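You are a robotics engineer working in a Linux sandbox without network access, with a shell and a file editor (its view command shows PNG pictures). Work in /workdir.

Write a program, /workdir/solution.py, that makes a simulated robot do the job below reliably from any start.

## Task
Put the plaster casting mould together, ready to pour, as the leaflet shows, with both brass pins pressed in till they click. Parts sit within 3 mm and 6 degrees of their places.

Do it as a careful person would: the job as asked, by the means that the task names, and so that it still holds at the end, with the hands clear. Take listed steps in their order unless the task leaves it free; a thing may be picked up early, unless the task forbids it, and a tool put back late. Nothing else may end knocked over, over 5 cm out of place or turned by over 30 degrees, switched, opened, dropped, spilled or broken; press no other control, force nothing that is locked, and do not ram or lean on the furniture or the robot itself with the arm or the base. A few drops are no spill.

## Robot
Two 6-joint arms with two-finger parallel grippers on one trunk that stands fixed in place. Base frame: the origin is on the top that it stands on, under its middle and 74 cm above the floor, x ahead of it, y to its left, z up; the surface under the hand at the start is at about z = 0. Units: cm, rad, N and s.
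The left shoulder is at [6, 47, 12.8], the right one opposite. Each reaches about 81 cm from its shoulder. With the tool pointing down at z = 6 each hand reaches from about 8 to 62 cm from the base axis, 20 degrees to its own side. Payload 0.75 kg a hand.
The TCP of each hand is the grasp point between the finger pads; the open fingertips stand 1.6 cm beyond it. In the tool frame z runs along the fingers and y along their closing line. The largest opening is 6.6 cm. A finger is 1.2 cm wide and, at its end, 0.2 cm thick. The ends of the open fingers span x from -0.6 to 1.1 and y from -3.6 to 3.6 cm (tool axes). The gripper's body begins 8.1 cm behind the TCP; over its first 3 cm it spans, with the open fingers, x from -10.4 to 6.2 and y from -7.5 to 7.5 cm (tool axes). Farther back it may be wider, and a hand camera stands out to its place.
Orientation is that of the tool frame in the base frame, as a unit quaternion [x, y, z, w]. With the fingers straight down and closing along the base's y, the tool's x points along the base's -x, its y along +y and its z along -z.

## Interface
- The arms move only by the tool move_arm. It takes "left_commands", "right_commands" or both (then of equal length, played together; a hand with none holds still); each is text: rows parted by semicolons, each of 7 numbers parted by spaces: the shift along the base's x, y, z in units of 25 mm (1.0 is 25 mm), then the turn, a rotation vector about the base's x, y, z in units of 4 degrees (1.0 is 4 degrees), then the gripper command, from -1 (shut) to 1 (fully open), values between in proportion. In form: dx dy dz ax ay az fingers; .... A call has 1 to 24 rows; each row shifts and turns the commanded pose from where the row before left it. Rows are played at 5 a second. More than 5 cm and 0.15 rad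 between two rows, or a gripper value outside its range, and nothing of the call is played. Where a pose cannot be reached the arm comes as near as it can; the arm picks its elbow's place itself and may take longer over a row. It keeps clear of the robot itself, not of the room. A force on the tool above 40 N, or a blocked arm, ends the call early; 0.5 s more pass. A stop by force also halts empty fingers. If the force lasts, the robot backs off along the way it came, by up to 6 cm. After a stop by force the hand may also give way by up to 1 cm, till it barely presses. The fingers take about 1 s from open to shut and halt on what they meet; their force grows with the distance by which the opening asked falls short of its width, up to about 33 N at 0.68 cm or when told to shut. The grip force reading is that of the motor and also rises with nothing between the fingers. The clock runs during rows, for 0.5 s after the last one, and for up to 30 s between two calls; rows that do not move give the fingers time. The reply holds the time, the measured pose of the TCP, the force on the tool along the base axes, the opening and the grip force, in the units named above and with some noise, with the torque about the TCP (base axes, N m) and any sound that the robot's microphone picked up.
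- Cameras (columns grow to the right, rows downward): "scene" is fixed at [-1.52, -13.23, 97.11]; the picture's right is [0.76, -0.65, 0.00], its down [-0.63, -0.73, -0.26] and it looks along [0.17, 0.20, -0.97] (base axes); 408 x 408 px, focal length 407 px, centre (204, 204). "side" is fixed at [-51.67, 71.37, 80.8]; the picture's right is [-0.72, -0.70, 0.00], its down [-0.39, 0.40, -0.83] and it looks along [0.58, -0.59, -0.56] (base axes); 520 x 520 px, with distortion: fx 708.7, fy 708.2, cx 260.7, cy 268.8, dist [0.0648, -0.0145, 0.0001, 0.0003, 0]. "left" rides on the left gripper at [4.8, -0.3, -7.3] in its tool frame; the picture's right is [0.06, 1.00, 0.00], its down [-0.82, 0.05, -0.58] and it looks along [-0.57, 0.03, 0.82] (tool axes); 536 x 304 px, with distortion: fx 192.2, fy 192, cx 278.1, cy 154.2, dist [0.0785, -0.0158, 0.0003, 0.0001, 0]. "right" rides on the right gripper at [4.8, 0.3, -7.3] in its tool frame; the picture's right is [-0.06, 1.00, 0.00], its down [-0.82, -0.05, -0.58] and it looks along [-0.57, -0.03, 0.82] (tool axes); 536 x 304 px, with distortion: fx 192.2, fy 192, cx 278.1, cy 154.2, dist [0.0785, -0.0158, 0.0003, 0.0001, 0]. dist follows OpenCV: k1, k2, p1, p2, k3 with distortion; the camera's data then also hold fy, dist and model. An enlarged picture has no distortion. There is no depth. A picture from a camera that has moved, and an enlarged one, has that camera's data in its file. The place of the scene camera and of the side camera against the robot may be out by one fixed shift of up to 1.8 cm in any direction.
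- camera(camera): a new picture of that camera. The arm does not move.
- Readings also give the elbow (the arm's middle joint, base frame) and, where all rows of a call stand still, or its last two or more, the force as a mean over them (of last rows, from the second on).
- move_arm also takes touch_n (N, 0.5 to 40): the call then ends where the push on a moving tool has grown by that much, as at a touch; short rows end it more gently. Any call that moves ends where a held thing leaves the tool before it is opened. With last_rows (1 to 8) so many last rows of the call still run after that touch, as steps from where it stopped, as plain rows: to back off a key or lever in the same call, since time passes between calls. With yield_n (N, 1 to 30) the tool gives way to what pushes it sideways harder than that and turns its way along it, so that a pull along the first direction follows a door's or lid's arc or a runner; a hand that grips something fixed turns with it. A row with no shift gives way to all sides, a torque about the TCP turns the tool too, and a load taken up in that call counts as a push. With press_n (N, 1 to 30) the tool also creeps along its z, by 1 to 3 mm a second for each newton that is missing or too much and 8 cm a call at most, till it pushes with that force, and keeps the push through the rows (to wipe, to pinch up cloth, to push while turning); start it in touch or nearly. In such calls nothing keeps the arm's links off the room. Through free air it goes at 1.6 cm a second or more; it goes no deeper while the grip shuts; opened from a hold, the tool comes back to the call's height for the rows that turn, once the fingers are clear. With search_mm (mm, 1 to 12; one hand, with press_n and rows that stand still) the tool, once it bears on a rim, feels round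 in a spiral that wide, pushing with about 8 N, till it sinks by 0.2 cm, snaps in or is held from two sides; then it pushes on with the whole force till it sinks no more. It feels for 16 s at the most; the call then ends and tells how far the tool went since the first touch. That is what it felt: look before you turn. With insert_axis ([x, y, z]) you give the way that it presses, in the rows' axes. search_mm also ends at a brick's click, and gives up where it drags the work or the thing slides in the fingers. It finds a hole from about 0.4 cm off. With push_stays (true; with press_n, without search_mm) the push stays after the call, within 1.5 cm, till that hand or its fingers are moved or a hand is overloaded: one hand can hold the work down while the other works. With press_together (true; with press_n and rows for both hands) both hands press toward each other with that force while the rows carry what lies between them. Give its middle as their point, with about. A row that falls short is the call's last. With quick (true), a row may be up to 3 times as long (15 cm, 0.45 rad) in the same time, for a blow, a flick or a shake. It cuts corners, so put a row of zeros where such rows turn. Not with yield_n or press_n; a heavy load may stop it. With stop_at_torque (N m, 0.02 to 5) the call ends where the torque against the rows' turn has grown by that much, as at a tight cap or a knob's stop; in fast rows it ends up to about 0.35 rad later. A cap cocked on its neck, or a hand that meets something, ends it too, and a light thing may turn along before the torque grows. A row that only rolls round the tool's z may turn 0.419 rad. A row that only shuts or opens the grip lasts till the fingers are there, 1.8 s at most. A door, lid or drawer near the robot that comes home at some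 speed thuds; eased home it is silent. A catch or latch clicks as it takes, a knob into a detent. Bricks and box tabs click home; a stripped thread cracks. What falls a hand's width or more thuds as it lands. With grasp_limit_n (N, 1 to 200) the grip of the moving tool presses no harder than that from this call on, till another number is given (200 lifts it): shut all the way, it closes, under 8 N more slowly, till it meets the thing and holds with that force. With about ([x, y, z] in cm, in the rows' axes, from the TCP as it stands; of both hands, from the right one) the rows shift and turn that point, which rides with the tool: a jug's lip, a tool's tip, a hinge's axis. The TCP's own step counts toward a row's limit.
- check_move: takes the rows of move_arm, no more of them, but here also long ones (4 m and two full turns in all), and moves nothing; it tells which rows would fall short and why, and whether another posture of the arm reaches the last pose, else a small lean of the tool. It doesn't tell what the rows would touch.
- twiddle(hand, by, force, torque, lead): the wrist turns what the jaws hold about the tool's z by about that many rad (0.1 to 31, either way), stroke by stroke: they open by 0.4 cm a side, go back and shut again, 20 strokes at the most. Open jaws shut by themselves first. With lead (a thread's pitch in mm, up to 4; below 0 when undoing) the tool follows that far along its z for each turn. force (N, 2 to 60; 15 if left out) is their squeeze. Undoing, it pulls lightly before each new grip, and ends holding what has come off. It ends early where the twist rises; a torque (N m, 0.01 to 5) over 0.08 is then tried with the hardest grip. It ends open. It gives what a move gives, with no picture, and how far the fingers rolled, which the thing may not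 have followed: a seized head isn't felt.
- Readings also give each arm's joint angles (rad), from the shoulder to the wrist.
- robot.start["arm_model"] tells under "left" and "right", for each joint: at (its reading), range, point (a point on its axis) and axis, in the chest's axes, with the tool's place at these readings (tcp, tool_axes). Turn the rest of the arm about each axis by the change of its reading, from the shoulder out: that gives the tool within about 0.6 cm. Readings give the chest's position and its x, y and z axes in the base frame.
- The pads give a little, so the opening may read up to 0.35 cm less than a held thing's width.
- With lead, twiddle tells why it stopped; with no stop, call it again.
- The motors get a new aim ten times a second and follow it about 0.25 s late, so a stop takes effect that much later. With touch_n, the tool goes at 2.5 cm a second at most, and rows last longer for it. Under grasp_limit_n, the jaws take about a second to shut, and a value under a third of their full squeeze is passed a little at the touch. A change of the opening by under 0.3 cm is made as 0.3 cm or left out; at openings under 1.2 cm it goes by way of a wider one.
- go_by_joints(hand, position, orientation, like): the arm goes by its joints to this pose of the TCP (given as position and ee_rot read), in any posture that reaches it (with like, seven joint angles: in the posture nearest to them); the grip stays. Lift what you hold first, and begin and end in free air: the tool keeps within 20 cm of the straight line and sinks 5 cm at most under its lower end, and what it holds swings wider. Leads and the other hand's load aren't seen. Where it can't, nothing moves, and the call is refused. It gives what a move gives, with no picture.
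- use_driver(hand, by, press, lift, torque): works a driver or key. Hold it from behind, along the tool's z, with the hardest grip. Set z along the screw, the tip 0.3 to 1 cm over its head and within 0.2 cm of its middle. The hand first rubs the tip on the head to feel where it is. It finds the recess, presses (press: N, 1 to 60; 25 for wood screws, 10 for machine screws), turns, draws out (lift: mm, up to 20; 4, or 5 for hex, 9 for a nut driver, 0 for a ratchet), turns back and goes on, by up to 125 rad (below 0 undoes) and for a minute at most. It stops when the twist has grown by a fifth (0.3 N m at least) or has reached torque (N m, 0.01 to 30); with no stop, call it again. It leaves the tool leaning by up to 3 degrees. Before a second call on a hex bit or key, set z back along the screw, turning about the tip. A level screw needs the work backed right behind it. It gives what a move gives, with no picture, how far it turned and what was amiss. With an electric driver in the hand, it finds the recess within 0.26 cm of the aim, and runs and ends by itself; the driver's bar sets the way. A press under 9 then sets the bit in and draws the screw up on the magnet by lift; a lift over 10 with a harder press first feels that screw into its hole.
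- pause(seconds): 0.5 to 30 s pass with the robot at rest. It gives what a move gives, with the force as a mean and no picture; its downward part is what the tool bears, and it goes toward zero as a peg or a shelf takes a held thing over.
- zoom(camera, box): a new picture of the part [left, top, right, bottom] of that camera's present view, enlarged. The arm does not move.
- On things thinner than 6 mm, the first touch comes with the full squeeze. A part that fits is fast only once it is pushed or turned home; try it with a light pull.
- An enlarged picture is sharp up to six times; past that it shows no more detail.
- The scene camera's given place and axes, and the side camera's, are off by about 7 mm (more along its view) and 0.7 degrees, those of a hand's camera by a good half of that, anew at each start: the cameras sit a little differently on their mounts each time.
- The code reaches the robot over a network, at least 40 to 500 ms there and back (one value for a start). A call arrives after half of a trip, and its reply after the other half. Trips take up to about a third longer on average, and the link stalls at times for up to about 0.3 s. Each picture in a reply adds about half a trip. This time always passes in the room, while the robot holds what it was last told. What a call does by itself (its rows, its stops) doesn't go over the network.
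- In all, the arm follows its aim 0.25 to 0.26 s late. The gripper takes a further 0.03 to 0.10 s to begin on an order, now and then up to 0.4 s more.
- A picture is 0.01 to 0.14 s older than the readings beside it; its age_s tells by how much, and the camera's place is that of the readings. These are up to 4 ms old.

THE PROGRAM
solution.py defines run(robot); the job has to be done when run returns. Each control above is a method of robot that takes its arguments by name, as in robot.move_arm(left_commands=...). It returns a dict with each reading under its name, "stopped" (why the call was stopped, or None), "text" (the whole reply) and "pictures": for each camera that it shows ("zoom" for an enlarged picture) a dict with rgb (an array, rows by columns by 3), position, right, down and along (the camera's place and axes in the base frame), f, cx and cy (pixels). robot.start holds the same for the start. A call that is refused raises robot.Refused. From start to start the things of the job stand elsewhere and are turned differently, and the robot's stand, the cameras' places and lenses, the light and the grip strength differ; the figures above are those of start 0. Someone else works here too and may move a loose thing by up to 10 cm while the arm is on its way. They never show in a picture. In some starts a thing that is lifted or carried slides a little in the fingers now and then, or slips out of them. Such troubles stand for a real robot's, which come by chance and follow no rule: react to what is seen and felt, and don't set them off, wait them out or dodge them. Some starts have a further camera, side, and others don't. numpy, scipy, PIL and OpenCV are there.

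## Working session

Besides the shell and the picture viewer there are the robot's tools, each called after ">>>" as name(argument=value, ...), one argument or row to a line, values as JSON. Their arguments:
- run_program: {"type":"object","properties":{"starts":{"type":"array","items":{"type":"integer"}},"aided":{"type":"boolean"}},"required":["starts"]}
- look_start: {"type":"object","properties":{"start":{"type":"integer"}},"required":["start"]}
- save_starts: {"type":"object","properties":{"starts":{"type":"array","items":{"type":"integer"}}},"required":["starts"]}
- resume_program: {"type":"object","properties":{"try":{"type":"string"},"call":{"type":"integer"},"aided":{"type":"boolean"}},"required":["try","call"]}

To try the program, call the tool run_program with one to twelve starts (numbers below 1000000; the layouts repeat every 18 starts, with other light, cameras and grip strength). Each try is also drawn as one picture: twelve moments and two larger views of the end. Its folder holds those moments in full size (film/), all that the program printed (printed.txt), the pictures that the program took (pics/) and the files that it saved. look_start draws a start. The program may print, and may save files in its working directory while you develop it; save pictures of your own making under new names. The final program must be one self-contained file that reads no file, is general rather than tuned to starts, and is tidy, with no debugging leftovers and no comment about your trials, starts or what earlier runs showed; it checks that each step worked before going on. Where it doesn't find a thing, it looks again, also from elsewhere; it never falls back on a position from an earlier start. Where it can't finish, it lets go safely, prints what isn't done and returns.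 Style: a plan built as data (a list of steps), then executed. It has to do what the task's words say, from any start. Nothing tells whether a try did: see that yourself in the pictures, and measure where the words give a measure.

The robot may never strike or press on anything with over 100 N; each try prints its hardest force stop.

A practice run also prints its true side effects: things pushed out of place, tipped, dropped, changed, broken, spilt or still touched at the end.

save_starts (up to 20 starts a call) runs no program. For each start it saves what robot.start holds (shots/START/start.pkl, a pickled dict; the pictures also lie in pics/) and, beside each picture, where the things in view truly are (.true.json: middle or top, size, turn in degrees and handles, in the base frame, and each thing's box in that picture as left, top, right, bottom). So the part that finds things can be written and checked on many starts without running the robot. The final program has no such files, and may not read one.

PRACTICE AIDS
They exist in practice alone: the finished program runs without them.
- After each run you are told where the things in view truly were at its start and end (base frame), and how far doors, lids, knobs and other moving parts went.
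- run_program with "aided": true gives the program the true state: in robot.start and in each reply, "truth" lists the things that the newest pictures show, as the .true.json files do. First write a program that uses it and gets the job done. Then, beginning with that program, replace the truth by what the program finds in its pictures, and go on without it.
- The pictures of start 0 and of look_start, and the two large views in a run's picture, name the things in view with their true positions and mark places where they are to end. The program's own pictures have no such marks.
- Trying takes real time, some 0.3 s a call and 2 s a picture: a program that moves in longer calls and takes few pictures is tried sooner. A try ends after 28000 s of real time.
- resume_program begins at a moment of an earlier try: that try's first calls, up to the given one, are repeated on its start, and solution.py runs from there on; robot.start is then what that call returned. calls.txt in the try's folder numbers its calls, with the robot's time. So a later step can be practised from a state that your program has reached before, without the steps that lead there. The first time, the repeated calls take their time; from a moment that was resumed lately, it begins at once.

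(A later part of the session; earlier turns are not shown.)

```bash
cd /workdir && wc -l src/*.py && cat src/10_*.py src/20_*.py
```

```text
   203 src/10_geometry.py
   155 src/20_parts.py
   386 src/30_vision.py
   311 src/40_arm.py
   408 src/50_world.py
   224 src/60_planner.py
   346 src/70_skills.py
   158 src/80_main.py
  2191 total
import itertools
from contextlib import contextmanager
from dataclasses import dataclass, field

import cv2
import numpy as np
from scipy.sparse.csgraph import dijkstra
from scipy.spatial import ConvexHull
from scipy.spatial.transform import Rotation

cv2.setNumThreads(1)


# ------------------------------------------------------------------ frames

X, Y, Z = np.eye(3)
DEG = np.pi / 180


def unit(v):
    v = np.asarray(v, float)
    return v / np.maximum(np.linalg.norm(v, axis=-1, keepdims=True), 1e-12)


def frame(rot=None, at=(0, 0, 0)):
    """A 4 x 4 pose from a rotation matrix and a position."""
    pose = np.eye(4)
    if rot is not None:
        pose[:3, :3] = rot
    pose[:3, 3] = at
    return pose


def shift(*v):
    return frame(at=np.ravel(v))


def turn(rotvec, about=(0, 0, 0)):
    """The rigid motion that turns by a rotation vector about a point."""
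    rot = cv2.Rodrigues(np.array(rotvec, float))[0]
    return frame(rot, np.asarray(about) - rot @ about)


def inverse(pose):
    rot = np.swapaxes(pose[..., :3, :3], -1, -2)
    out = np.array(pose)
    out[..., :3, :3] = rot
    out[..., :3, 3] = -(rot @ pose[..., :3, 3:])[..., 0]
    return out


def moved(pose, points):
    """Points carried by one pose, or by each of a stack of poses."""
    points = np.asarray(points, float)
    if pose.ndim == 2:
        return points @ pose[:3, :3].T + pose[:3, 3]
    return points @ np.swapaxes(pose[..., :3, :3], -1, -2) + pose[..., None, :3, 3]


def rotvec_of(pose):
    return Rotation.from_matrix(pose[..., :3, :3]).as_rotvec()


def angle_between(a, b):
    return np.arccos(np.clip(np.sum(unit(a) * unit(b), -1), -1, 1))


def swing(a, b):
    """The smallest rotation vector that takes direction a to direction b."""
    axis = np.cross(a, b)
    if np.linalg.norm(axis) < 1e-9:
        axis = np.cross(a, X if abs(unit(a)[0]) < 0.9 else Y)
    return unit(axis) * angle_between(a, b)


def gap(a, b):
    """Distance and angle between two poses."""
    return np.linalg.norm(a[:3, 3] - b[:3, 3]), np.linalg.norm(rotvec_of(inverse(a) @ b))


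def blend(a, b, share):
    pose = turn(share * rotvec_of(b @ inverse(a)), a[:3, 3]) @ a
    pose[:3, 3] += share * (b[:3, 3] - a[:3, 3])
    return pose


def grid(*axes):
    return np.stack(np.meshgrid(*axes, indexing="ij"), -1).reshape(-1, len(axes))


# ------------------------------------------------------------------ shapes

def box(x, y, z):
    return grid(x, y, z).astype(float)


def prism(outline, z):
    return np.array([(*p, h) for p in outline for h in z], float)


def ring(radius, z, centre=(0, 0), sides=32, arc=(0, 2 * np.pi)):
    a = np.linspace(*arc, sides + 1)
    return np.c_[centre[0] + radius * np.cos(a), centre[1] + radius * np.sin(a), np.full(sides + 1, z)]


def lathe(profile, **how):
    return np.vstack([ring(radius, z, **how) for radius, z in profile])


def along_line(a, b, step):
    n = max(1, round(np.linalg.norm(b - a) / step))
    return a + np.outer((np.arange(n) + 0.5) / n, b - a)


class Shape:
    """A union of convex solids, with sample points on the edges that a camera can see.

    `lines` are further edges (rims of holes), each a polyline with the normal of the face
    that it lies in; `hollow` tells which edge points of the solids are cut away; lines that lie
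    deep inside show through the `mouth`, a level circle given by its radius and height.
    """

    def __init__(self, solids, lines=(), hollow=None, mouth=None, step=0.3):
        hulls = [ConvexHull(np.unique(np.round(s, 6), axis=0)) for s in solids]
        self.solids = [h.points[h.vertices] for h in hulls]
        self.planes = [h.equations[np.unique(np.round(h.equations, 4) + 0.0, axis=0, return_index=True)[1]]
                       for h in hulls]
        self.corners = np.vstack(self.solids)
        self.centre = (self.corners.min(0) + self.corners.max(0)) / 2
        self.radius = np.linalg.norm(self.corners - self.centre, axis=1).max()
        rows = np.vstack([self._edge_samples(hull, k, step) for k, hull in enumerate(hulls)])
        if hollow:
            rows = rows[~hollow(rows[:, :3])]
        for line, normal in lines:
            for a, b in zip(line[:-1], line[1:]):
                rows = np.vstack([rows, self._samples(a, b, normal, normal, True, step)])
        self.points, self.tangents, self.left, self.right = np.split(rows[:, :12], 4, axis=1)
        self.sharp, self.lengths = rows[:, 12] > 0, rows[:, 13]
        self.mouth, self.sunk = mouth, self.distance(self.points) < -0.2
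        dice = np.random.default_rng(0)
        shares = np.array([h.volume for h in hulls]) / sum(h.volume for h in hulls)
        self.inner = np.vstack([dice.dirichlet(np.full(len(s), 3 / len(s)), int(60 * share) + 1) @ s
                                for s, share in zip(self.solids, shares)])
        cloud = dice.uniform(self.corners.min(0) - 1, self.corners.max(0) + 1, (4000, 3))
        self.outer = cloud[np.abs(self.distance(cloud) - 0.5) < 0.2][:200]

    @staticmethod
    def _samples(a, b, left, right, sharp, step):
        points = along_line(a, b, step)
        rest = np.r_[unit(b - a), left, right, sharp, np.linalg.norm(b - a) / len(points)]
        return np.c_[points, np.tile(rest, (len(points), 1))]

    def _edge_samples(self, hull, index, step):
        rows = []
        for i, j in ((i, j) for i, near in enumerate(hull.neighbors) for j in near if j > i):
            left, right = hull.equations[[i, j], :3]
            if left @ right < 0.9999:
                a, b = hull.points[np.intersect1d(hull.simplices[i], hull.simplices[j])]
                rows.append(self._samples(a, b, left, right, left @ right < 0.93, step))
        rows = np.vstack(rows)
        others = self.planes[:index] + self.planes[index + 1:]
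        if not others:
            return rows
        points, left, right = rows[:, :3], rows[:, 6:9].copy(), rows[:, 9:12].copy()
        faces = []
        for own, other in ((left, right), (right, left)):
            outward = unit(other - own * np.sum(own * other, 1, keepdims=True)) * 0.03
            bare = self.distance(points - outward + 0.003 * own, others) > 0
            crease = self.distance(points + outward + 0.003 * own, others) < 0
            flush = self.distance(points + outward - 0.003 * own, others) < 0
            faces.append((bare, bare & (crease | ~flush)))
        (bare_left, edge_left), (bare_right, edge_right) = faces
        rows[~bare_left, 6:9], rows[~bare_right, 9:12] = right[~bare_left], left[~bare_right]
        return rows[edge_left | edge_right]

    def distance(self, points, planes=None):
        """Signed distance to the surface (a lower bound outside), in the shape's own frame."""
        return np.min([(p[:, :3] @ points.T + p[:, 3:]).max(0) for p in planes or self.planes], axis=0)

    def hides(self, eye, points, slack=0.05, grow=0.0):
        """Which points lie behind the shape for an eye, both in the shape's own frame."""
        rays = points - eye
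        end = 1 - slack / np.linalg.norm(rays, axis=1)
        hidden = np.zeros(len(points), bool)
        for planes in self.planes:
            rate = planes[:, :3] @ rays.T
            with np.errstate(divide="ignore", invalid="ignore"):
                t = (grow - 0.004 - planes[:, :3] @ eye - planes[:, 3])[:, None] / rate
            enter = np.where(rate < 0, t, 0).max(0)
            hidden |= (enter < np.where(rate >= 0, t, np.inf).min(0)) & (enter < end)
        return hidden

    def visible(self, eye):
        """Indices of the edge samples that an eye sees."""
        rays = eye - self.points
        left, right = np.sum(self.left * rays, 1) > 0, np.sum(self.right * rays, 1) > 0
        index = np.flatnonzero(np.where(self.sharp, left | right, left != right))
        if len(self.planes) > 1:
            index = index[~self.hides(eye, self.points[index])]
        if self.mouth and eye[2] > self.mouth[1]:
            crossings = self.points + rays * (self.mouth[1] - self.points[:, 2:]) / rays[:, 2:]
            index = np.r_[index, np.flatnonzero(self.sunk & (np.hypot(*crossings.T[:2]) < self.mouth[0]))]
        return index


# ------------------------------------------------------------------ the gripper

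TIP = np.array([0.33, 0.0, 1.6])
WIDEST = 6.6
BLADE = np.vstack([box((-0.17, 0.83), (0, 0.1), (1.6,)), box((-1.84, 1.91), (0.43, 2.19), (-3.5,))])
KNUCKLE = np.vstack([BLADE[4:], box((-2.9, 3.0), (0.5, 2.65), (-4.5, -5.6)), box((-2.2, 2.2), (0.5, 2.6), (-7,))])
SIDES = (1, -1)
FINGERS = [Shape([BLADE * (1, side, 1), KNUCKLE * (1, side, 1)]) for side in SIDES]
BLADES = [Shape([BLADE * (1, side, 1)], step=0.2,
                hollow=lambda p: (p[:, 2] < -2.6) | ((p[:, 0] > 0.9) & (np.abs(p[:, 1]) < 0.4))) for side in SIDES]
PALM = Shape([box((-2.4, 2.4), (-7.5, 7.5), (-9.8, -7)), box((-3.5, 2.5), (-3.3, 3.3), (-23, -9.8)),
              box((-11.7, -3.5), (-2.6, 2.6), (-13.8, -9.2)), box((2.4, 6.3), (-1.3, 1.3), (-9, -7))], step=3)
LINK = Shape([box((-3, 3), (-3.8, 3.8), (-3, 32))], step=3)


def finger_points():
    """Points over the skin of one finger, at an opening of zero."""
    rows = []
    for k, share in enumerate(np.linspace(0, 1, 13)):
        low_in, low_out, high_in, high_out = BLADE[:4] + share * (BLADE[4:] - BLADE[:4])
        rows += [low_in, low_out, high_in, high_out] + [(low_out + high_out) / 2, (low_in + high_in) / 2] * (k % 3 == 0)
    return np.vstack([rows, grid((-2.9, 0, 3.0), (0.5, 2.65), (-4.5, -5.6))])


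FINGER_POINTS = finger_points()
TIP_LEEWAY = np.tile(np.clip(0.2 * (FINGER_POINTS[:, 2:] - 0.6), 0, 0.2) * Z, (2, 1))
PALM_BALLS = np.array([(x, y, -8.4, 1.6) for x in (-1.1, 1.1) for y in (-6.2, -3.1, 0, 3.1, 6.2)] + [
    (5.1, 0, -8, 1.4), (-9.2, -0.8, -11.4, 2.6), (-9.2, 0.8, -11.4, 2.6), (-5.3, 0, -12, 2.4),
    (0, 0, -12, 3.2), (0, 0, -16, 3.4), (0, 0, -20, 4.2)])


# ------------------------------------------------------------------ the things of the job

@dataclass
class Grasp:
    """The tool's pose in the part's frame, the width between the pads, and how much worse than the best it is."""
    pose: np.ndarray
    width: float
    cost: float

    @property
    def opening(self):
        return min(self.width + (1.2 if self.width > 4 else 0.9), WIDEST)


@dataclass(eq=False)
class Kind:
    name: str
    shape: Shape
    detail: float               # pixels to the centimetre that a search needs
    rests: list                 # the ways it lies: its own direction that points down, and the headings that differ
    tint: tuple = None          # ranges of log(red / green) and log(green² / red / blue), against the foot's white
    tinted: Shape = None        # what has that tint, if not all of it
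    twins: tuple = (np.eye(4),)
    is_round: bool = False
    grasps: list = field(default_factory=list)
    feel_down: float = 0.0      # how much deeper than a grasp says the fingertips feel for the table
    steady: int = 1             # how many of the ways it lies are fit for setting it down

    def __post_init__(self):
        self.tinted, self.tint_weight = self.tinted or self.shape, 1.0 if self.tint else 0.0

    @property
    def tilt(self):
        """How far from level it may be found: only the parts to be picked up lie about anyhow."""
        return 0.1 if self.grasps else 0.012


def pinches(spot, closing, width, leans, depth, cost=0.0, ahead=-Z):
    """Grasps that shut on a spot, the fingers pointing along `ahead` turned about the closing line."""
    grasps = []
    for lean, side in itertools.product(leans, SIDES):
        along = turn(closing * lean * DEG)[:3, :3] @ ahead
        rot = np.c_[np.cross(side * closing, along), side * closing, along]
        beyond = depth(lean * DEG) if callable(depth) else depth
        grasps.append(Grasp(frame(rot, spot + beyond * along - rot @ TIP), width, cost + (lean / 90) ** 2))
    return grasps


def pin_depth(lean):
    """How far the fingertips can pass the axis of a lying pin and stay clear of the table."""
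    return (0.48 - 0.5 * np.cos(lean)) / max(np.sin(lean), 0.2) if lean > 0.3 else 0.2


def half_shape():
    cavity = np.array([(1.8, 0), (2.5, 1.6), (2.6, 3.0), (2.0, 4.8), (1.1, 6.2), (1.1, 10.2)])
    arc = dict(sides=16, arc=(-np.pi / 2, np.pi / 2))
    body = prism([(0, -4), (2.6, -4), (4, -2.6), (4, 2.6), (2.6, 4), (0, 4)], (0, 6.2))
    neck = box((0, 2.6), (-2.6, 2.6), (6.2, 9.55))
    spigot = lathe([(1.7, 9.55), (1.7, 10.2)], **arc)
    lug = box((4, 7), (-1.6, 1.6), (0, 1.6))
    flange = np.vstack([box((0, 1.1), (4, 6.15), (0, 4.6)), box((0, 0.9), (4, 6.15), (5,))])
    lines = [(np.insert(cavity * (side, 1), 0, 0, axis=1), -X) for side in SIDES]
    lines += [(ring(1.1, 10.2, **arc), Z), (ring(0.7, 1.6, (PIN_SPACING, 0), sides=16), Z)]
    return Shape([body, neck, spigot, lug, flange, flange * (1, -1, 1)], lines, step=0.35,
                 hollow=lambda p: np.hypot(p[:, 0], p[:, 1]) < np.interp(p[:, 2], *cavity.T[::-1]) - 0.01)


PIN_SPACING, FOOT_TOP, BOARD_TOP = 5.4, 2.8, 1.2
HALF_TURN = turn(Z * np.pi)
ALL_ROUND, HALF_ROUND, NO_HEADING = 2 * np.pi, np.pi, 0.0
HOLDERS = [box((-9, 1), (7.9, 11.1), (BOARD_TOP, 2.6)), box((6.3, 10.7), (6.3, 10.7), (BOARD_TOP, 3.8))]

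FOOT = Kind("foot", Shape([box((-7.8, 7.8), (-6.6, 6.6), (0, FOOT_TOP))],
                          [(ring(0.64, FOOT_TOP, (side * PIN_SPACING, 0), sides=16), Z) for side in SIDES]
                          + [(ring(1.72, FOOT_TOP), Z)], step=0.4),
            3.0, [(-Z, HALF_ROUND)])

BOARD = Kind("board", Shape([box((-34, 34), (-13, 13), (0, BOARD_TOP)), *HOLDERS],
                            [(ring(0.66, 2.6, (x, 9.5), sides=12), Z) for x in (-7, -1)]
                            + [(ring(1.08, 3.8, (8.5, 8.5), sides=12), Z)], step=0.8),
             2.0, [(-Z, ALL_ROUND)], tint=((0.24, 0.55), (0.0, 0.25)), tinted=Shape(HOLDERS, step=5))

LEAFLET = Kind("leaflet", Shape([[(x, y, z) for x in (-20.8, 20.8)
                                  for y, z in ((-9.65, 0.45), (-9.35, 0.25), (5.4, 26.25), (5.7, 26.05))]], step=1.2),
               1.2, [(-Z, ALL_ROUND)], tint=((-0.03, 0.04), (-0.06, 0.05)))

PIN = Kind("pin", Shape([lathe([(0.45, 0), (0.6, 0.15), (0.6, 3.85), (0.45, 4)], sides=24)], step=0.15),
           8.0, [(X, HALF_ROUND), (-Z, NO_HEADING)], tint=((0.05, 0.55), (0.36, 1.2)),
           twins=(np.eye(4), turn(Y * np.pi, 2 * Z)), is_round=True, feel_down=0.25,
           grasps=pinches(2.9 * Z, Y, 1.2, (0, 10, 47, 54, 61, 70), pin_depth)
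           + pinches(2.9 * Z, Y, 1.2, (20, 30, 39, 90), pin_depth, 2.0) + pinches(2 * Z, Y, 1.2, (60, 90), pin_depth, 2.0))

HALF = Kind("half", half_shape(), 4.0,
            [(-Z, ALL_ROUND), (-X, ALL_ROUND), ((0.87, 0, 0.48), ALL_ROUND), ((0.6, 0.78, 0.15), ALL_ROUND),
             ((0.6, -0.78, 0.15), ALL_ROUND)],
            grasps=pinches(np.array([1.6, 0, 7.8]), Y, 5.2, range(-80, 81, 10), 0.7)
            + [grasp for side in SIDES for grasp in pinches(np.array([1.3, side * 1.85, 8.2]), X, 2.6,
                                                            side * np.array([0, -20, -40, -60, -90]), 0.6, 5.5)])

CLAMP = Kind("clamp", Shape([box((-1.55, 1.55), (-0.9, 0.9), (3.25, 4))]
                            + [box((side * 1.55, side * 1.2), (-0.9, 0.9), (0, 3.25)) for side in SIDES], step=0.2),
             7.0, [(-Z, HALF_ROUND), (X, ALL_ROUND), (Y, ALL_ROUND), (Z, HALF_ROUND)],
             tint=((-0.55, -0.12), (-0.35, 0.05)), twins=(np.eye(4), HALF_TURN), steady=3,
             grasps=pinches(3.1 * Z, X, 3.1, (0, 15, 23, 30, 45, 60, 75, 90, -23, -45), 0.4)
             + pinches(np.array([0, 0.25, 3.4]), X, 3.1, (0, -19, -22, -25, -28, -32), 0.15, 0.7)
             + pinches(3.6 * Z, Y, 1.8, (0, 15, 30, 45, 60, 75, 90), 0.6, 0.5)
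             + pinches(2 * Z, X, 3.1, (120, 135), 0.4, 2.0))

COLLAR = Kind("collar", Shape([lathe([(2.7, 0), (2.7, 3.2)])], [(ring(1.1, 3.2), Z)]),
              5.0, [(-Z, NO_HEADING), (X, HALF_ROUND)], is_round=True,
              grasps=pinches(1.7 * Z, Y, 5.4, (0, 15, 30, 45, 60), 0.7))

FUNNEL = Kind("funnel", Shape([lathe([(0.9, 0), (0.9, 1.8)], sides=24), lathe([(1.4, 1.8), (2.72, 3.4), (2.75, 4.75)])],
                              [(ring(0.8, 2.2), Z)], mouth=(2.5, 4.75), step=0.2),
              5.0, [(-Z, NO_HEADING), ((0.88, 0, -0.47), ALL_ROUND), (X, ALL_ROUND), (Z, NO_HEADING)],
              tint=((0.55, 3.0), (-3.0, -0.25)), is_round=True, steady=2,
              grasps=pinches(4.0 * Z, Y, 5.45, (0, 15, 30, 45, 60), 0.6)
              + pinches(4.0 * Z, Y, 5.45, (75, 90, 120, 135), 0.5, 2.0))

SEATS = {PIN: [(-7, 9.5, 1.4, 0.9), (-1, 9.5, 1.4, 0.9)], FUNNEL: [(8.5, 8.5, 1.8, 1.3)]}
PARTS = (FUNNEL, HALF, COLLAR, CLAMP, PIN)
WANTED = {FOOT: 1, BOARD: 1, LEAFLET: 1, FUNNEL: 1, HALF: 2, COLLAR: 1, CLAMP: 2, PIN: 2}
```

```bash
cd /workdir && cat src/30_*.py
```

```text
# ------------------------------------------------------------------ pictures

MOST_EVIDENCE = 12          # the errors along one outline go together, so it counts as no more readings than this
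OPPONENT = np.array([[1 / 3, 1 / 3, 1 / 3], [1.0, -1.0, 0.0], [0.5, 0.5, -1.0]], np.float32)


class View:
    """A pinhole picture with its camera's pose (x right, y down, z along the view)."""

    def __init__(self, rgb, pose, f, centre, white=None):
        self.rgb, self.pose, self.f, self.centre, self.white = rgb, pose, f, np.array(centre, float), white
        self.size = np.array(rgb.shape[1::-1])
        self._maps = {}

    @classmethod
    def of(cls, picture):
        rot = Rotation.from_matrix(np.c_[picture["right"], picture["down"], picture["along"]]).as_matrix()
        rgb, f, centre = picture["rgb"], picture["f"], (picture["cx"] - 0.5, picture["cy"] - 0.5)
        view = cls(rgb, frame(rot, picture["position"]), f, centre)
        if "dist" not in picture:
            return view
        lens = np.array([[f, 0, centre[0]], [0, picture["fy"], centre[1]], [0, 0, 1]])
        ideal = np.array([[f, 0, centre[0]], [0, f, centre[1]], [0, 0, 1]])
        dist = np.array(picture["dist"], float)
        maps = cv2.initUndistortRectifyMap(lens, dist, None, ideal, tuple(view.size), cv2.CV_32FC1)
        view.rgb = cv2.remap(rgb, *maps, cv2.INTER_LINEAR, borderMode=cv2.BORDER_REPLICATE)
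        corners = cv2.undistortPoints(np.array([[(0.0, 0.0)], [view.size]]), lens, dist, P=ideal)
        return view.cut(*corners[:, 0])

    @property
    def eye(self):
        return self.pose[:3, 3]

    def project(self, points):
        local = moved(inverse(self.pose), points)
        return self.centre + self.f * local[..., :2] / np.maximum(local[..., 2:], 0.1)

    def contains(self, pixels, margin=2):
        return np.all((pixels >= margin) & (pixels <= self.size - 1 - margin), -1)

    def on_level(self, pixels, z):
        """Where the rays through pixels meet the level plane at height z."""
        offsets = (np.asarray(pixels, float) - self.centre) / self.f
        rays = offsets @ self.pose[:3, :2].T + self.pose[:3, 2]
        return self.eye + rays * (z - self.eye[2]) / np.minimum(rays[..., 2:], -1e-3)

    def pixels_per_cm(self, point):
        return self.f / max((point - self.eye) @ self.pose[:3, 2], 1.0)

    def cut(self, low, high, scale=1.0):
        """A part of the picture, resampled."""
        low = np.clip(np.floor(low), 0, self.size - 8).astype(int)
        high = np.clip(np.ceil(high), low + 8, self.size).astype(int)
        rgb = cv2.resize(self.rgb[low[1]:high[1], low[0]:high[0]], None, fx=scale, fy=scale,
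                         interpolation=cv2.INTER_AREA if scale < 1 else cv2.INTER_CUBIC)
        return View(rgb, self.pose, self.f * scale, (self.centre - low + 0.5) * scale - 0.5, self.white)

    def patch(self, point, reach, detail):
        """The picture round a point, `detail` pixels to the centimetre, and its share that lies in this picture."""
        scale, half = detail / self.pixels_per_cm(point), int(reach * detail)
        source = self.cut(self.project(point) - half / scale, self.project(point) + half / scale, scale)
        corner = np.round(source.project(point)) - half
        slid = np.c_[np.eye(2), -corner]
        rgb = cv2.warpAffine(source.rgb, slid, (2 * half, 2 * half), borderMode=cv2.BORDER_REPLICATE)
        inside = cv2.warpAffine(np.ones(source.rgb.shape[:2], np.float32), slid, (2 * half, 2 * half))
        return View(rgb, self.pose, source.f, source.centre - corner, self.white), inside

    def paste(self, other):
        """Lay another picture from the same camera into this one."""
        scale = self.f / other.f
        cv2.warpAffine(other.rgb, np.c_[scale * np.eye(2), self.centre - scale * other.centre], tuple(self.size),
                       self.rgb, cv2.INTER_LINEAR, cv2.BORDER_TRANSPARENT)

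    def likeness(self, tint):
        """For each pixel, how well its colour lies in a range of tints."""
        if tint not in self._maps:
            logs = np.log((cv2.GaussianBlur(self.rgb.astype(np.float32), (0, 0), 0.8) + 3) / (self.white + 3))
            excess = 0
            for value, (low, high) in zip((logs @ (1, -1, 0), logs @ (-1, 2, -1)), tint):
                excess += ((value - np.clip(value, low, high)) / min(0.25 * (high - low), 0.08)) ** 2
            self._maps[tint] = np.exp(-excess).astype(np.float32)
        return self._maps[tint]

    def slopes(self, blur):
        """Colour gradients along the columns and the rows, in contrast of a step edge."""
        if blur not in self._maps:
            image = cv2.transform(self.rgb.astype(np.float32), OPPONENT)
            light = cv2.blur(image[..., 0], (41, 41))[..., None] + 25
            image = cv2.GaussianBlur(image, (0, 0), blur)
            gain = 2.5 * np.hypot(blur, 1.0) / 8 / light
            self._maps[blur] = [cv2.Sobel(image, cv2.CV_32F, *d) * gain for d in ((1, 0), (0, 1))]
        return self._maps[blur]


def sample(image, pixels):
    pixels = pixels.astype(np.float32)
    return cv2.remap(image, pixels[..., 0], pixels[..., 1], cv2.INTER_LINEAR)


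@dataclass
class Edges:
    """Edge samples of posed shapes as one view should show them."""
    points: np.ndarray
    pixels: np.ndarray
    normals: np.ndarray
    weights: np.ndarray


def in_sight(view, points, screens):
    """Which points the picture shows, past screens that are each a (shape, pose, margin)."""
    keep = view.contains(view.project(points)) & ((points - view.eye) @ view.pose[:3, 2] > 1)
    for shape, pose, margin in screens:
        if not keep.any():
            break
        to_screen = inverse(pose)
        eye, local = moved(to_screen, view.eye), moved(to_screen, points[keep])
        if np.linalg.norm(np.cross(unit(local - eye), shape.centre - eye), axis=1).min() < shape.radius + margin:
            keep[keep] = ~shape.hides(eye, local, grow=margin)
    return keep


def expected_edges(view, items, screens=()):
    """The visible edge samples of items, each a (shape, pose), with screens in the way."""
    points, tangents, lengths = [], [], []
    for k, (shape, pose) in enumerate(items):
        index = shape.visible(moved(inverse(pose), view.eye))
        world = moved(pose, shape.points[index])
        keep = in_sight(view, world, [(*item, 0.0) for j, item in enumerate(items) if j != k] + list(screens))
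        points.append(world[keep])
        tangents.append(shape.tangents[index[keep]] @ pose[:3, :3].T)
        lengths.append(shape.lengths[index[keep]])
    points, tangents = np.vstack(points), np.vstack(tangents)
    pixels = view.project(points)
    run = (view.project(points + 0.01 * tangents) - pixels) * 100
    weights = np.minimum(np.linalg.norm(run, axis=1) * np.concatenate(lengths), 10.0)
    return Edges(points, pixels, unit(run)[:, ::-1] * (1, -1), weights)


def edge_strength(view, edges, reach, blur):
    """Contrast across each expected edge, at offsets of up to `reach` pixels along its normal."""
    offsets = np.linspace(-reach, reach, 2 * int(np.clip(np.ceil(reach / (0.6 * blur)), 2, 14)) + 1)
    spots = edges.pixels[:, None] + offsets[:, None] * edges.normals[:, None]
    gx, gy = (sample(g, spots) for g in view.slopes(blur))
    nx, ny = edges.normals.T[:, :, None, None]
    across, along = np.linalg.norm(gx * nx + gy * ny, axis=2), np.linalg.norm(gy * nx - gx * ny, axis=2)
    return offsets, across, along


def edge_peaks(view, edges, reach, blur):
    """Offsets and trust of the picture's edges near each expected edge."""
    offsets, across, along = edge_strength(view, edges, reach, blur)
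    before, mid, after = across[:, :-2], across[:, 1:-1], across[:, 2:]
    contrast = np.maximum(mid - 1.5 * along[:, 1:-1], 0)
    trust = ((mid > before) & (mid >= after)) * contrast ** 2 / (contrast ** 2 + 0.08 ** 2)
    between = 0.5 * (before - after) / np.minimum(before - 2 * mid + after, -1e-6)
    return offsets[1:-1] + np.clip(between, -0.5, 0.5) * (offsets[1] - offsets[0]), trust


def agreement(view, items, screens=(), within=1.5):
    """The share of the expected outline that the picture shows, and that outline's length."""
    edges = expected_edges(view, items, screens)
    if len(edges.points) < 5:
        return 0.0, 0.0
    found, trust = edge_peaks(view, edges, 2 * within + 1, 1.0)
    hits = np.max(trust * np.exp(-0.5 * (found / within) ** 2), axis=1)
    return np.average(hits, weights=edges.weights), edges.weights.sum()


def tint_spots(view, shape, pose, screens=()):
    """Pixels on a posed shape, and pixels close round it."""
    eye = moved(inverse(pose), view.eye)
    round_it = shape.outer[~shape.hides(eye, eye + 3 * (shape.outer - eye), grow=0.25)]
    spots = (moved(pose, local) for local in (shape.inner, round_it))
    return [view.project(points[in_sight(view, points, screens)]) for points in spots]


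def quality(view, kind, pose, screens=()):
    """How well the picture shows a thing at a pose, by edges and colour, and the share of it that is in sight."""
    within = np.clip(0.1 * view.pixels_per_cm(moved(pose, kind.shape.centre)), 1.0, 2.0)
    edge_score, length = agreement(view, [(kind.shape, pose)], screens, within)
    seen = in_sight(view, moved(pose, kind.shape.inner), screens).mean()
    if length < 15 or not seen:
        return 0.0, 0.0
    on, beside = tint_spots(view, kind.tinted, pose, screens)
    if view.white is None or not kind.tint_weight or not len(on) or not len(beside):
        return edge_score, seen
    fill, spill = (sample(view.likeness(kind.tint), spots[None]).mean() for spots in (on, beside))
    return (edge_score + kind.tint_weight * (fill - SPILL * spill)) / (1 + kind.tint_weight), seen


def twisted(twist, about):
    """The rigid motion of a shift and a turn about a point."""
    return shift(twist[:3]) @ turn(twist[3:], about)


def pixel_slopes(view, edges, about):
    """How far each edge sample moves along its normal for each part of a twist about a point."""
    local = moved(inverse(view.pose), edges.points)
    lean = np.sum(edges.normals * local[:, :2], 1) / local[:, 2]
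    pull = np.c_[edges.normals, -lean] @ view.pose[:3, :3].T * (view.f / local[:, 2:])
    return np.c_[pull, np.cross(edges.points - about, pull)]


@dataclass
class Fit:
    """The twist that lays a shape closest on a picture's edges, and the one to believe, with its covariance."""
    closest: np.ndarray
    twist: np.ndarray
    covariance: np.ndarray


def fit(view, items, doubt, about, screens=(), start=np.zeros(6), reach=10):
    """Twist items about a point till their edges lie on those of a picture.

    `doubt` is the covariance of the twist beforehand, and edges are sought within `reach` pixels of `start`.
    """
    basis = np.linalg.cholesky(doubt)
    state, normal, pull = np.linalg.solve(basis, start), np.zeros((6, 6)), np.zeros(6)
    for reach in [r for r in (12, 8, 5) if r <= reach] + [3.5, 2.5]:
        blur = 1.0 if reach < 6 else 1.5 if reach < 10 else 2.2
        motion = twisted(basis @ state, about)
        edges = expected_edges(view, [(shape, motion @ pose) for shape, pose in items], screens)
        if len(edges.points) < 4:
            break
        slope, before = pixel_slopes(view, edges, moved(motion, about)) @ basis, state
        found, trust = edge_peaks(view, edges, reach + blur, blur)
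        for width in reach * np.array([0.7, 0.55, 0.42, 0.33, 0.26, 0.26]):
            near = trust * np.exp(-0.5 * ((found - (slope @ (state - before))[:, None]) / width) ** 2)
            total = near.sum(1)
            target = np.sum(near * found, 1) / (total + 1e-9) + slope @ before
            weighted = slope.T * (edges.weights / 12 * total / (total + 0.3) / max(0.5 * width, 0.5) ** 2)
            normal, pull = weighted @ slope, weighted @ target
            state = np.linalg.solve(normal + np.eye(6), pull)
        normal, pull = (term / (1 + edges.weights.sum() / 12 / MOST_EVIDENCE) for term in (normal, pull))
    covariance = np.linalg.inv(normal + np.eye(6))
    return Fit(basis @ state, basis @ covariance @ pull, basis @ covariance @ basis.T)


def fitted_pose(view, kind, pose, doubt, screens=(), reach=8):
    about = moved(pose, kind.shape.centre)
    return twisted(fit(view, [(kind.shape, pose)], doubt, about, screens, reach=reach).twist, about) @ pose


def spread(shifts, turns):
    """The covariance of a twist whose parts are independent."""
    return np.diag(np.r_[np.broadcast_to(shifts, 3), np.broadcast_to(turns, 3)] ** 2)


# ------------------------------------------------------------------ searching a picture

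HEADINGS = 12
SPILL = 0.7


def heading_maps(view):
    """For each edge direction, how clearly the picture shows such an edge at each pixel."""
    gx, gy = view.slopes(1.0)
    xx, xy, yy = (np.einsum("ijk,ijk->ij", a, b) for a, b in ((gx, gx), (gx, gy), (gy, gy)))
    strength = np.hypot(xx - yy, 2 * xy) + 1e-9
    cos, sin, strength = (xx - yy) / strength, 2 * xy / strength, strength / (strength + 0.1 ** 2)
    angles = np.arange(HEADINGS, dtype=np.float32)[:, None, None] * np.float32(2 * np.pi / HEADINGS)
    return strength * (np.maximum(cos * np.cos(angles) + sin * np.sin(angles), 0) ** 2 - 0.25) / np.float32(0.75)


def slide(maps, layers, pixels, reach):
    """The mean of the maps' layers over some pixels, for each shift of up to `reach` pixels."""
    windows = np.lib.stride_tricks.sliding_window_view(maps, (2 * reach + 1,) * 2, axis=(1, 2))
    col, row = np.clip(np.round(pixels).astype(int) - reach, 0, np.array(windows.shape[2:0:-1]) - 1).T
    return windows[layers, row, col].mean(0)


def slide_edges(maps, edges, reach, most=90):
    """How well edges match for each shift. Edges of all directions count nearly alike, however long they are."""
    headings = np.round(np.arctan2(*edges.normals.T[::-1]) * HEADINGS / np.pi).astype(int) % HEADINGS
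    lengths = np.convolve(np.tile(np.bincount(headings, edges.weights, HEADINGS), 3), np.ones(3), "same")
    running = np.cumsum(edges.weights / (lengths[HEADINGS + headings] + 0.1 * edges.weights.sum()))
    pick = np.searchsorted(running, (np.arange(most) + 0.5) / most * running[-1])
    return slide(maps, headings[pick], edges.pixels[pick], reach)


def register(view, items, doubt, about, screens, detail):
    """Fit items to a picture from as many first guesses as their doubt calls for, and give the best fit."""
    def posed(twist):
        return [(shape, twisted(twist, about) @ pose) for shape, pose in items]

    def wander_in(picture, covariance):
        slope = pixel_slopes(picture, expected_edges(picture, items, screens), about)
        return 3 * np.sqrt(np.mean(np.sum(slope @ covariance * slope, 1)))

    across, scale = np.c_[view.pose[:3, :2].T, np.zeros((2, 3))], view.pixels_per_cm(about)
    sideways = across @ doubt @ across.T
    gain, wander = doubt @ across.T @ np.linalg.inv(sideways), 3 * np.sqrt(np.linalg.eigvalsh(sideways)[-1])
    pixels = view.project(np.vstack([moved(pose, shape.corners) for shape, pose in items]))
    part = view.cut(pixels.min(0) - wander * scale - 30, pixels.max(0) + wander * scale + 30, min(1, 20 / scale))
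    slides = wander * scale > 10 and wander * detail > 3
    rest = doubt - gain @ across @ doubt if slides else doubt
    starts = [np.zeros(6)]
    if wander_in(part, rest) > 6:
        starts += list(np.random.default_rng(0).multivariate_normal(starts[0], 1.5 * rest, 10, check_valid="ignore"))
    if slides:
        extent = np.linalg.norm(expected_edges(view, items, screens).points - about, axis=1).max()
        patch, inside = view.patch(about, wander + 1.4 * extent, detail)
        maps, reach = heading_maps(patch) * inside, int(wander * detail)
        shifts = grid(*[np.arange(-reach, reach + 1) / detail] * 2)[:, ::-1]
        odds = 0.01 * np.sum(shifts @ np.linalg.inv(sideways) * shifts, 1)
    best = (-np.inf, None)
    for start in starts:
        if slides and len((edges := expected_edges(patch, posed(start), screens)).points):
            start = start + gain @ shifts[np.argmax(slide_edges(maps, edges, reach).ravel() - odds)]
        found = fit(part, items, doubt, about, screens, start, 8 if slides else min(wander_in(part, doubt) + 3, 12))
        score = agreement(part, posed(found.closest), screens)[0] if len(starts) > 1 else 1.0
        best = max(best, (score - 0.004 * found.twist @ np.linalg.solve(doubt, found.twist), found), key=lambda e: e[0])
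        if best[0] > 0.82:
            break
    return best[1]


def resting_poses(kind, rests, step):
    """The poses in which a thing lies on the plane z = 0 with its middle over the origin."""
    for down, headings in rests:
        lying = turn(swing(np.array(down, float), -Z)) @ shift(-kind.shape.centre)
        lying[2, 3] -= moved(lying, kind.shape.corners)[:, 2].min()
        for heading in np.linspace(0, headings, max(1, round(headings / step)), endpoint=False):
            yield turn(Z * heading) @ lying


def seek(view, kind, tried, reach, places=1, poses=1):
    """Slide a thing in each of some poses over a picture, by up to `reach`. Gives the best, each as (score, pose)."""
    shape, radius = kind.shape, int(reach * kind.detail)
    patch, inside = view.patch(moved(tried[0], shape.centre), reach + 1.5 * shape.radius + 1, kind.detail)
    weight = 0.0 if view.white is None else kind.tint_weight
    tint = (patch.likeness(kind.tint) * inside)[None] if weight else inside[None]
    if tint.sum() < 0.3 * (kind.tinted.radius * kind.detail) ** 2 * (kind in PARTS) + 1:
        return []
    maps, scores = heading_maps(patch) * inside, []
    for pose in tried:
        score = slide_edges(maps, expected_edges(patch, [(shape, pose)]), radius)
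        if weight:
            fill, spill = (slide(tint, 0, spots[::1 + len(spots) // 35], radius)
                           for spots in tint_spots(patch, kind.tinted, pose))
            score = (score + weight * (fill - SPILL * spill)) / (1 + weight)
        scores.append(score.ravel())
    scores, found = np.array(scores), []
    shifts = grid(*[np.arange(-radius, radius + 1)] * 2)[:, ::-1]
    for _ in range(places):
        near = np.linalg.norm(shifts - shifts[scores.max(0).argmax()], axis=1) < 0.8 * shape.radius * kind.detail
        local = np.where(near, scores, -1)
        for k in np.argsort(-local.max(1))[:poses]:
            middle = moved(tried[k], shape.centre)
            there = patch.on_level(patch.project(middle) + shifts[local[k].argmax()], middle[2])
            found.append((local[k].max(), shift(there - middle) @ tried[k]))
        scores[:, near] = -1
    return found


def ways_to_lie(kind, rests, spot):
    return [shift(spot) @ pose for pose in resting_poses(kind, rests, 4 / (kind.shape.radius * kind.detail))]


def identify(view, kind, spot, rests, screens):
    """The pose of a thing that lies near a spot as the picture bears it out best, with its quality."""
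    reach, best = 1 + 0.2 * kind.shape.radius, (0.0, None)
    guesses = [pose for _, pose in seek(view, kind, ways_to_lie(kind, rests, spot), reach, poses=5)]
    if guesses and kind in PARTS:
        leans = [turn(Z * heading) @ turn(X * lean) @ turn(Z * (twist - heading)) for heading, lean, twist in
                 grid(np.arange(0, 360, 45), np.array([8, 15]) * (2 if kind is PIN else 1), (-6, 0, 6)) * DEG]
        tried = [shift(middle) @ lean @ shift(-middle) @ pose
                 for pose in guesses[:2] for middle in [moved(pose, kind.shape.centre)] for lean in leans]
        guesses += [pose for _, pose in seek(view, kind, tried, reach, poses=4)]
    for pose in guesses:
        pose = fitted_pose(view, kind, pose, spread(0.7, (kind.tilt, kind.tilt, 0.1)), screens)
        score, seen = quality(view, kind, pose, screens)
        score = score * min(seen / 0.35, 1) - 0.8 / kind.shape.radius ** 1.3 * np.linalg.norm(levelling(kind, pose))
        best = max(best, (score, pose), key=lambda entry: entry[0])
    return best


def levelling(kind, pose):
    """The turn that would lay a thing flat in the nearest of its ways to lie."""
    down = -pose[2, :3]
    downs = np.array([twin[:3, :3] @ unit(rest) for rest, _ in kind.rests for twin in kind.twins])
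    if kind.is_round:
        downs = downs[:, :1] * unit(down * (1, 1, 0)) + downs * Z
    return swing(pose[:3, :3] @ downs[np.argmax(downs @ down)], -Z)
```

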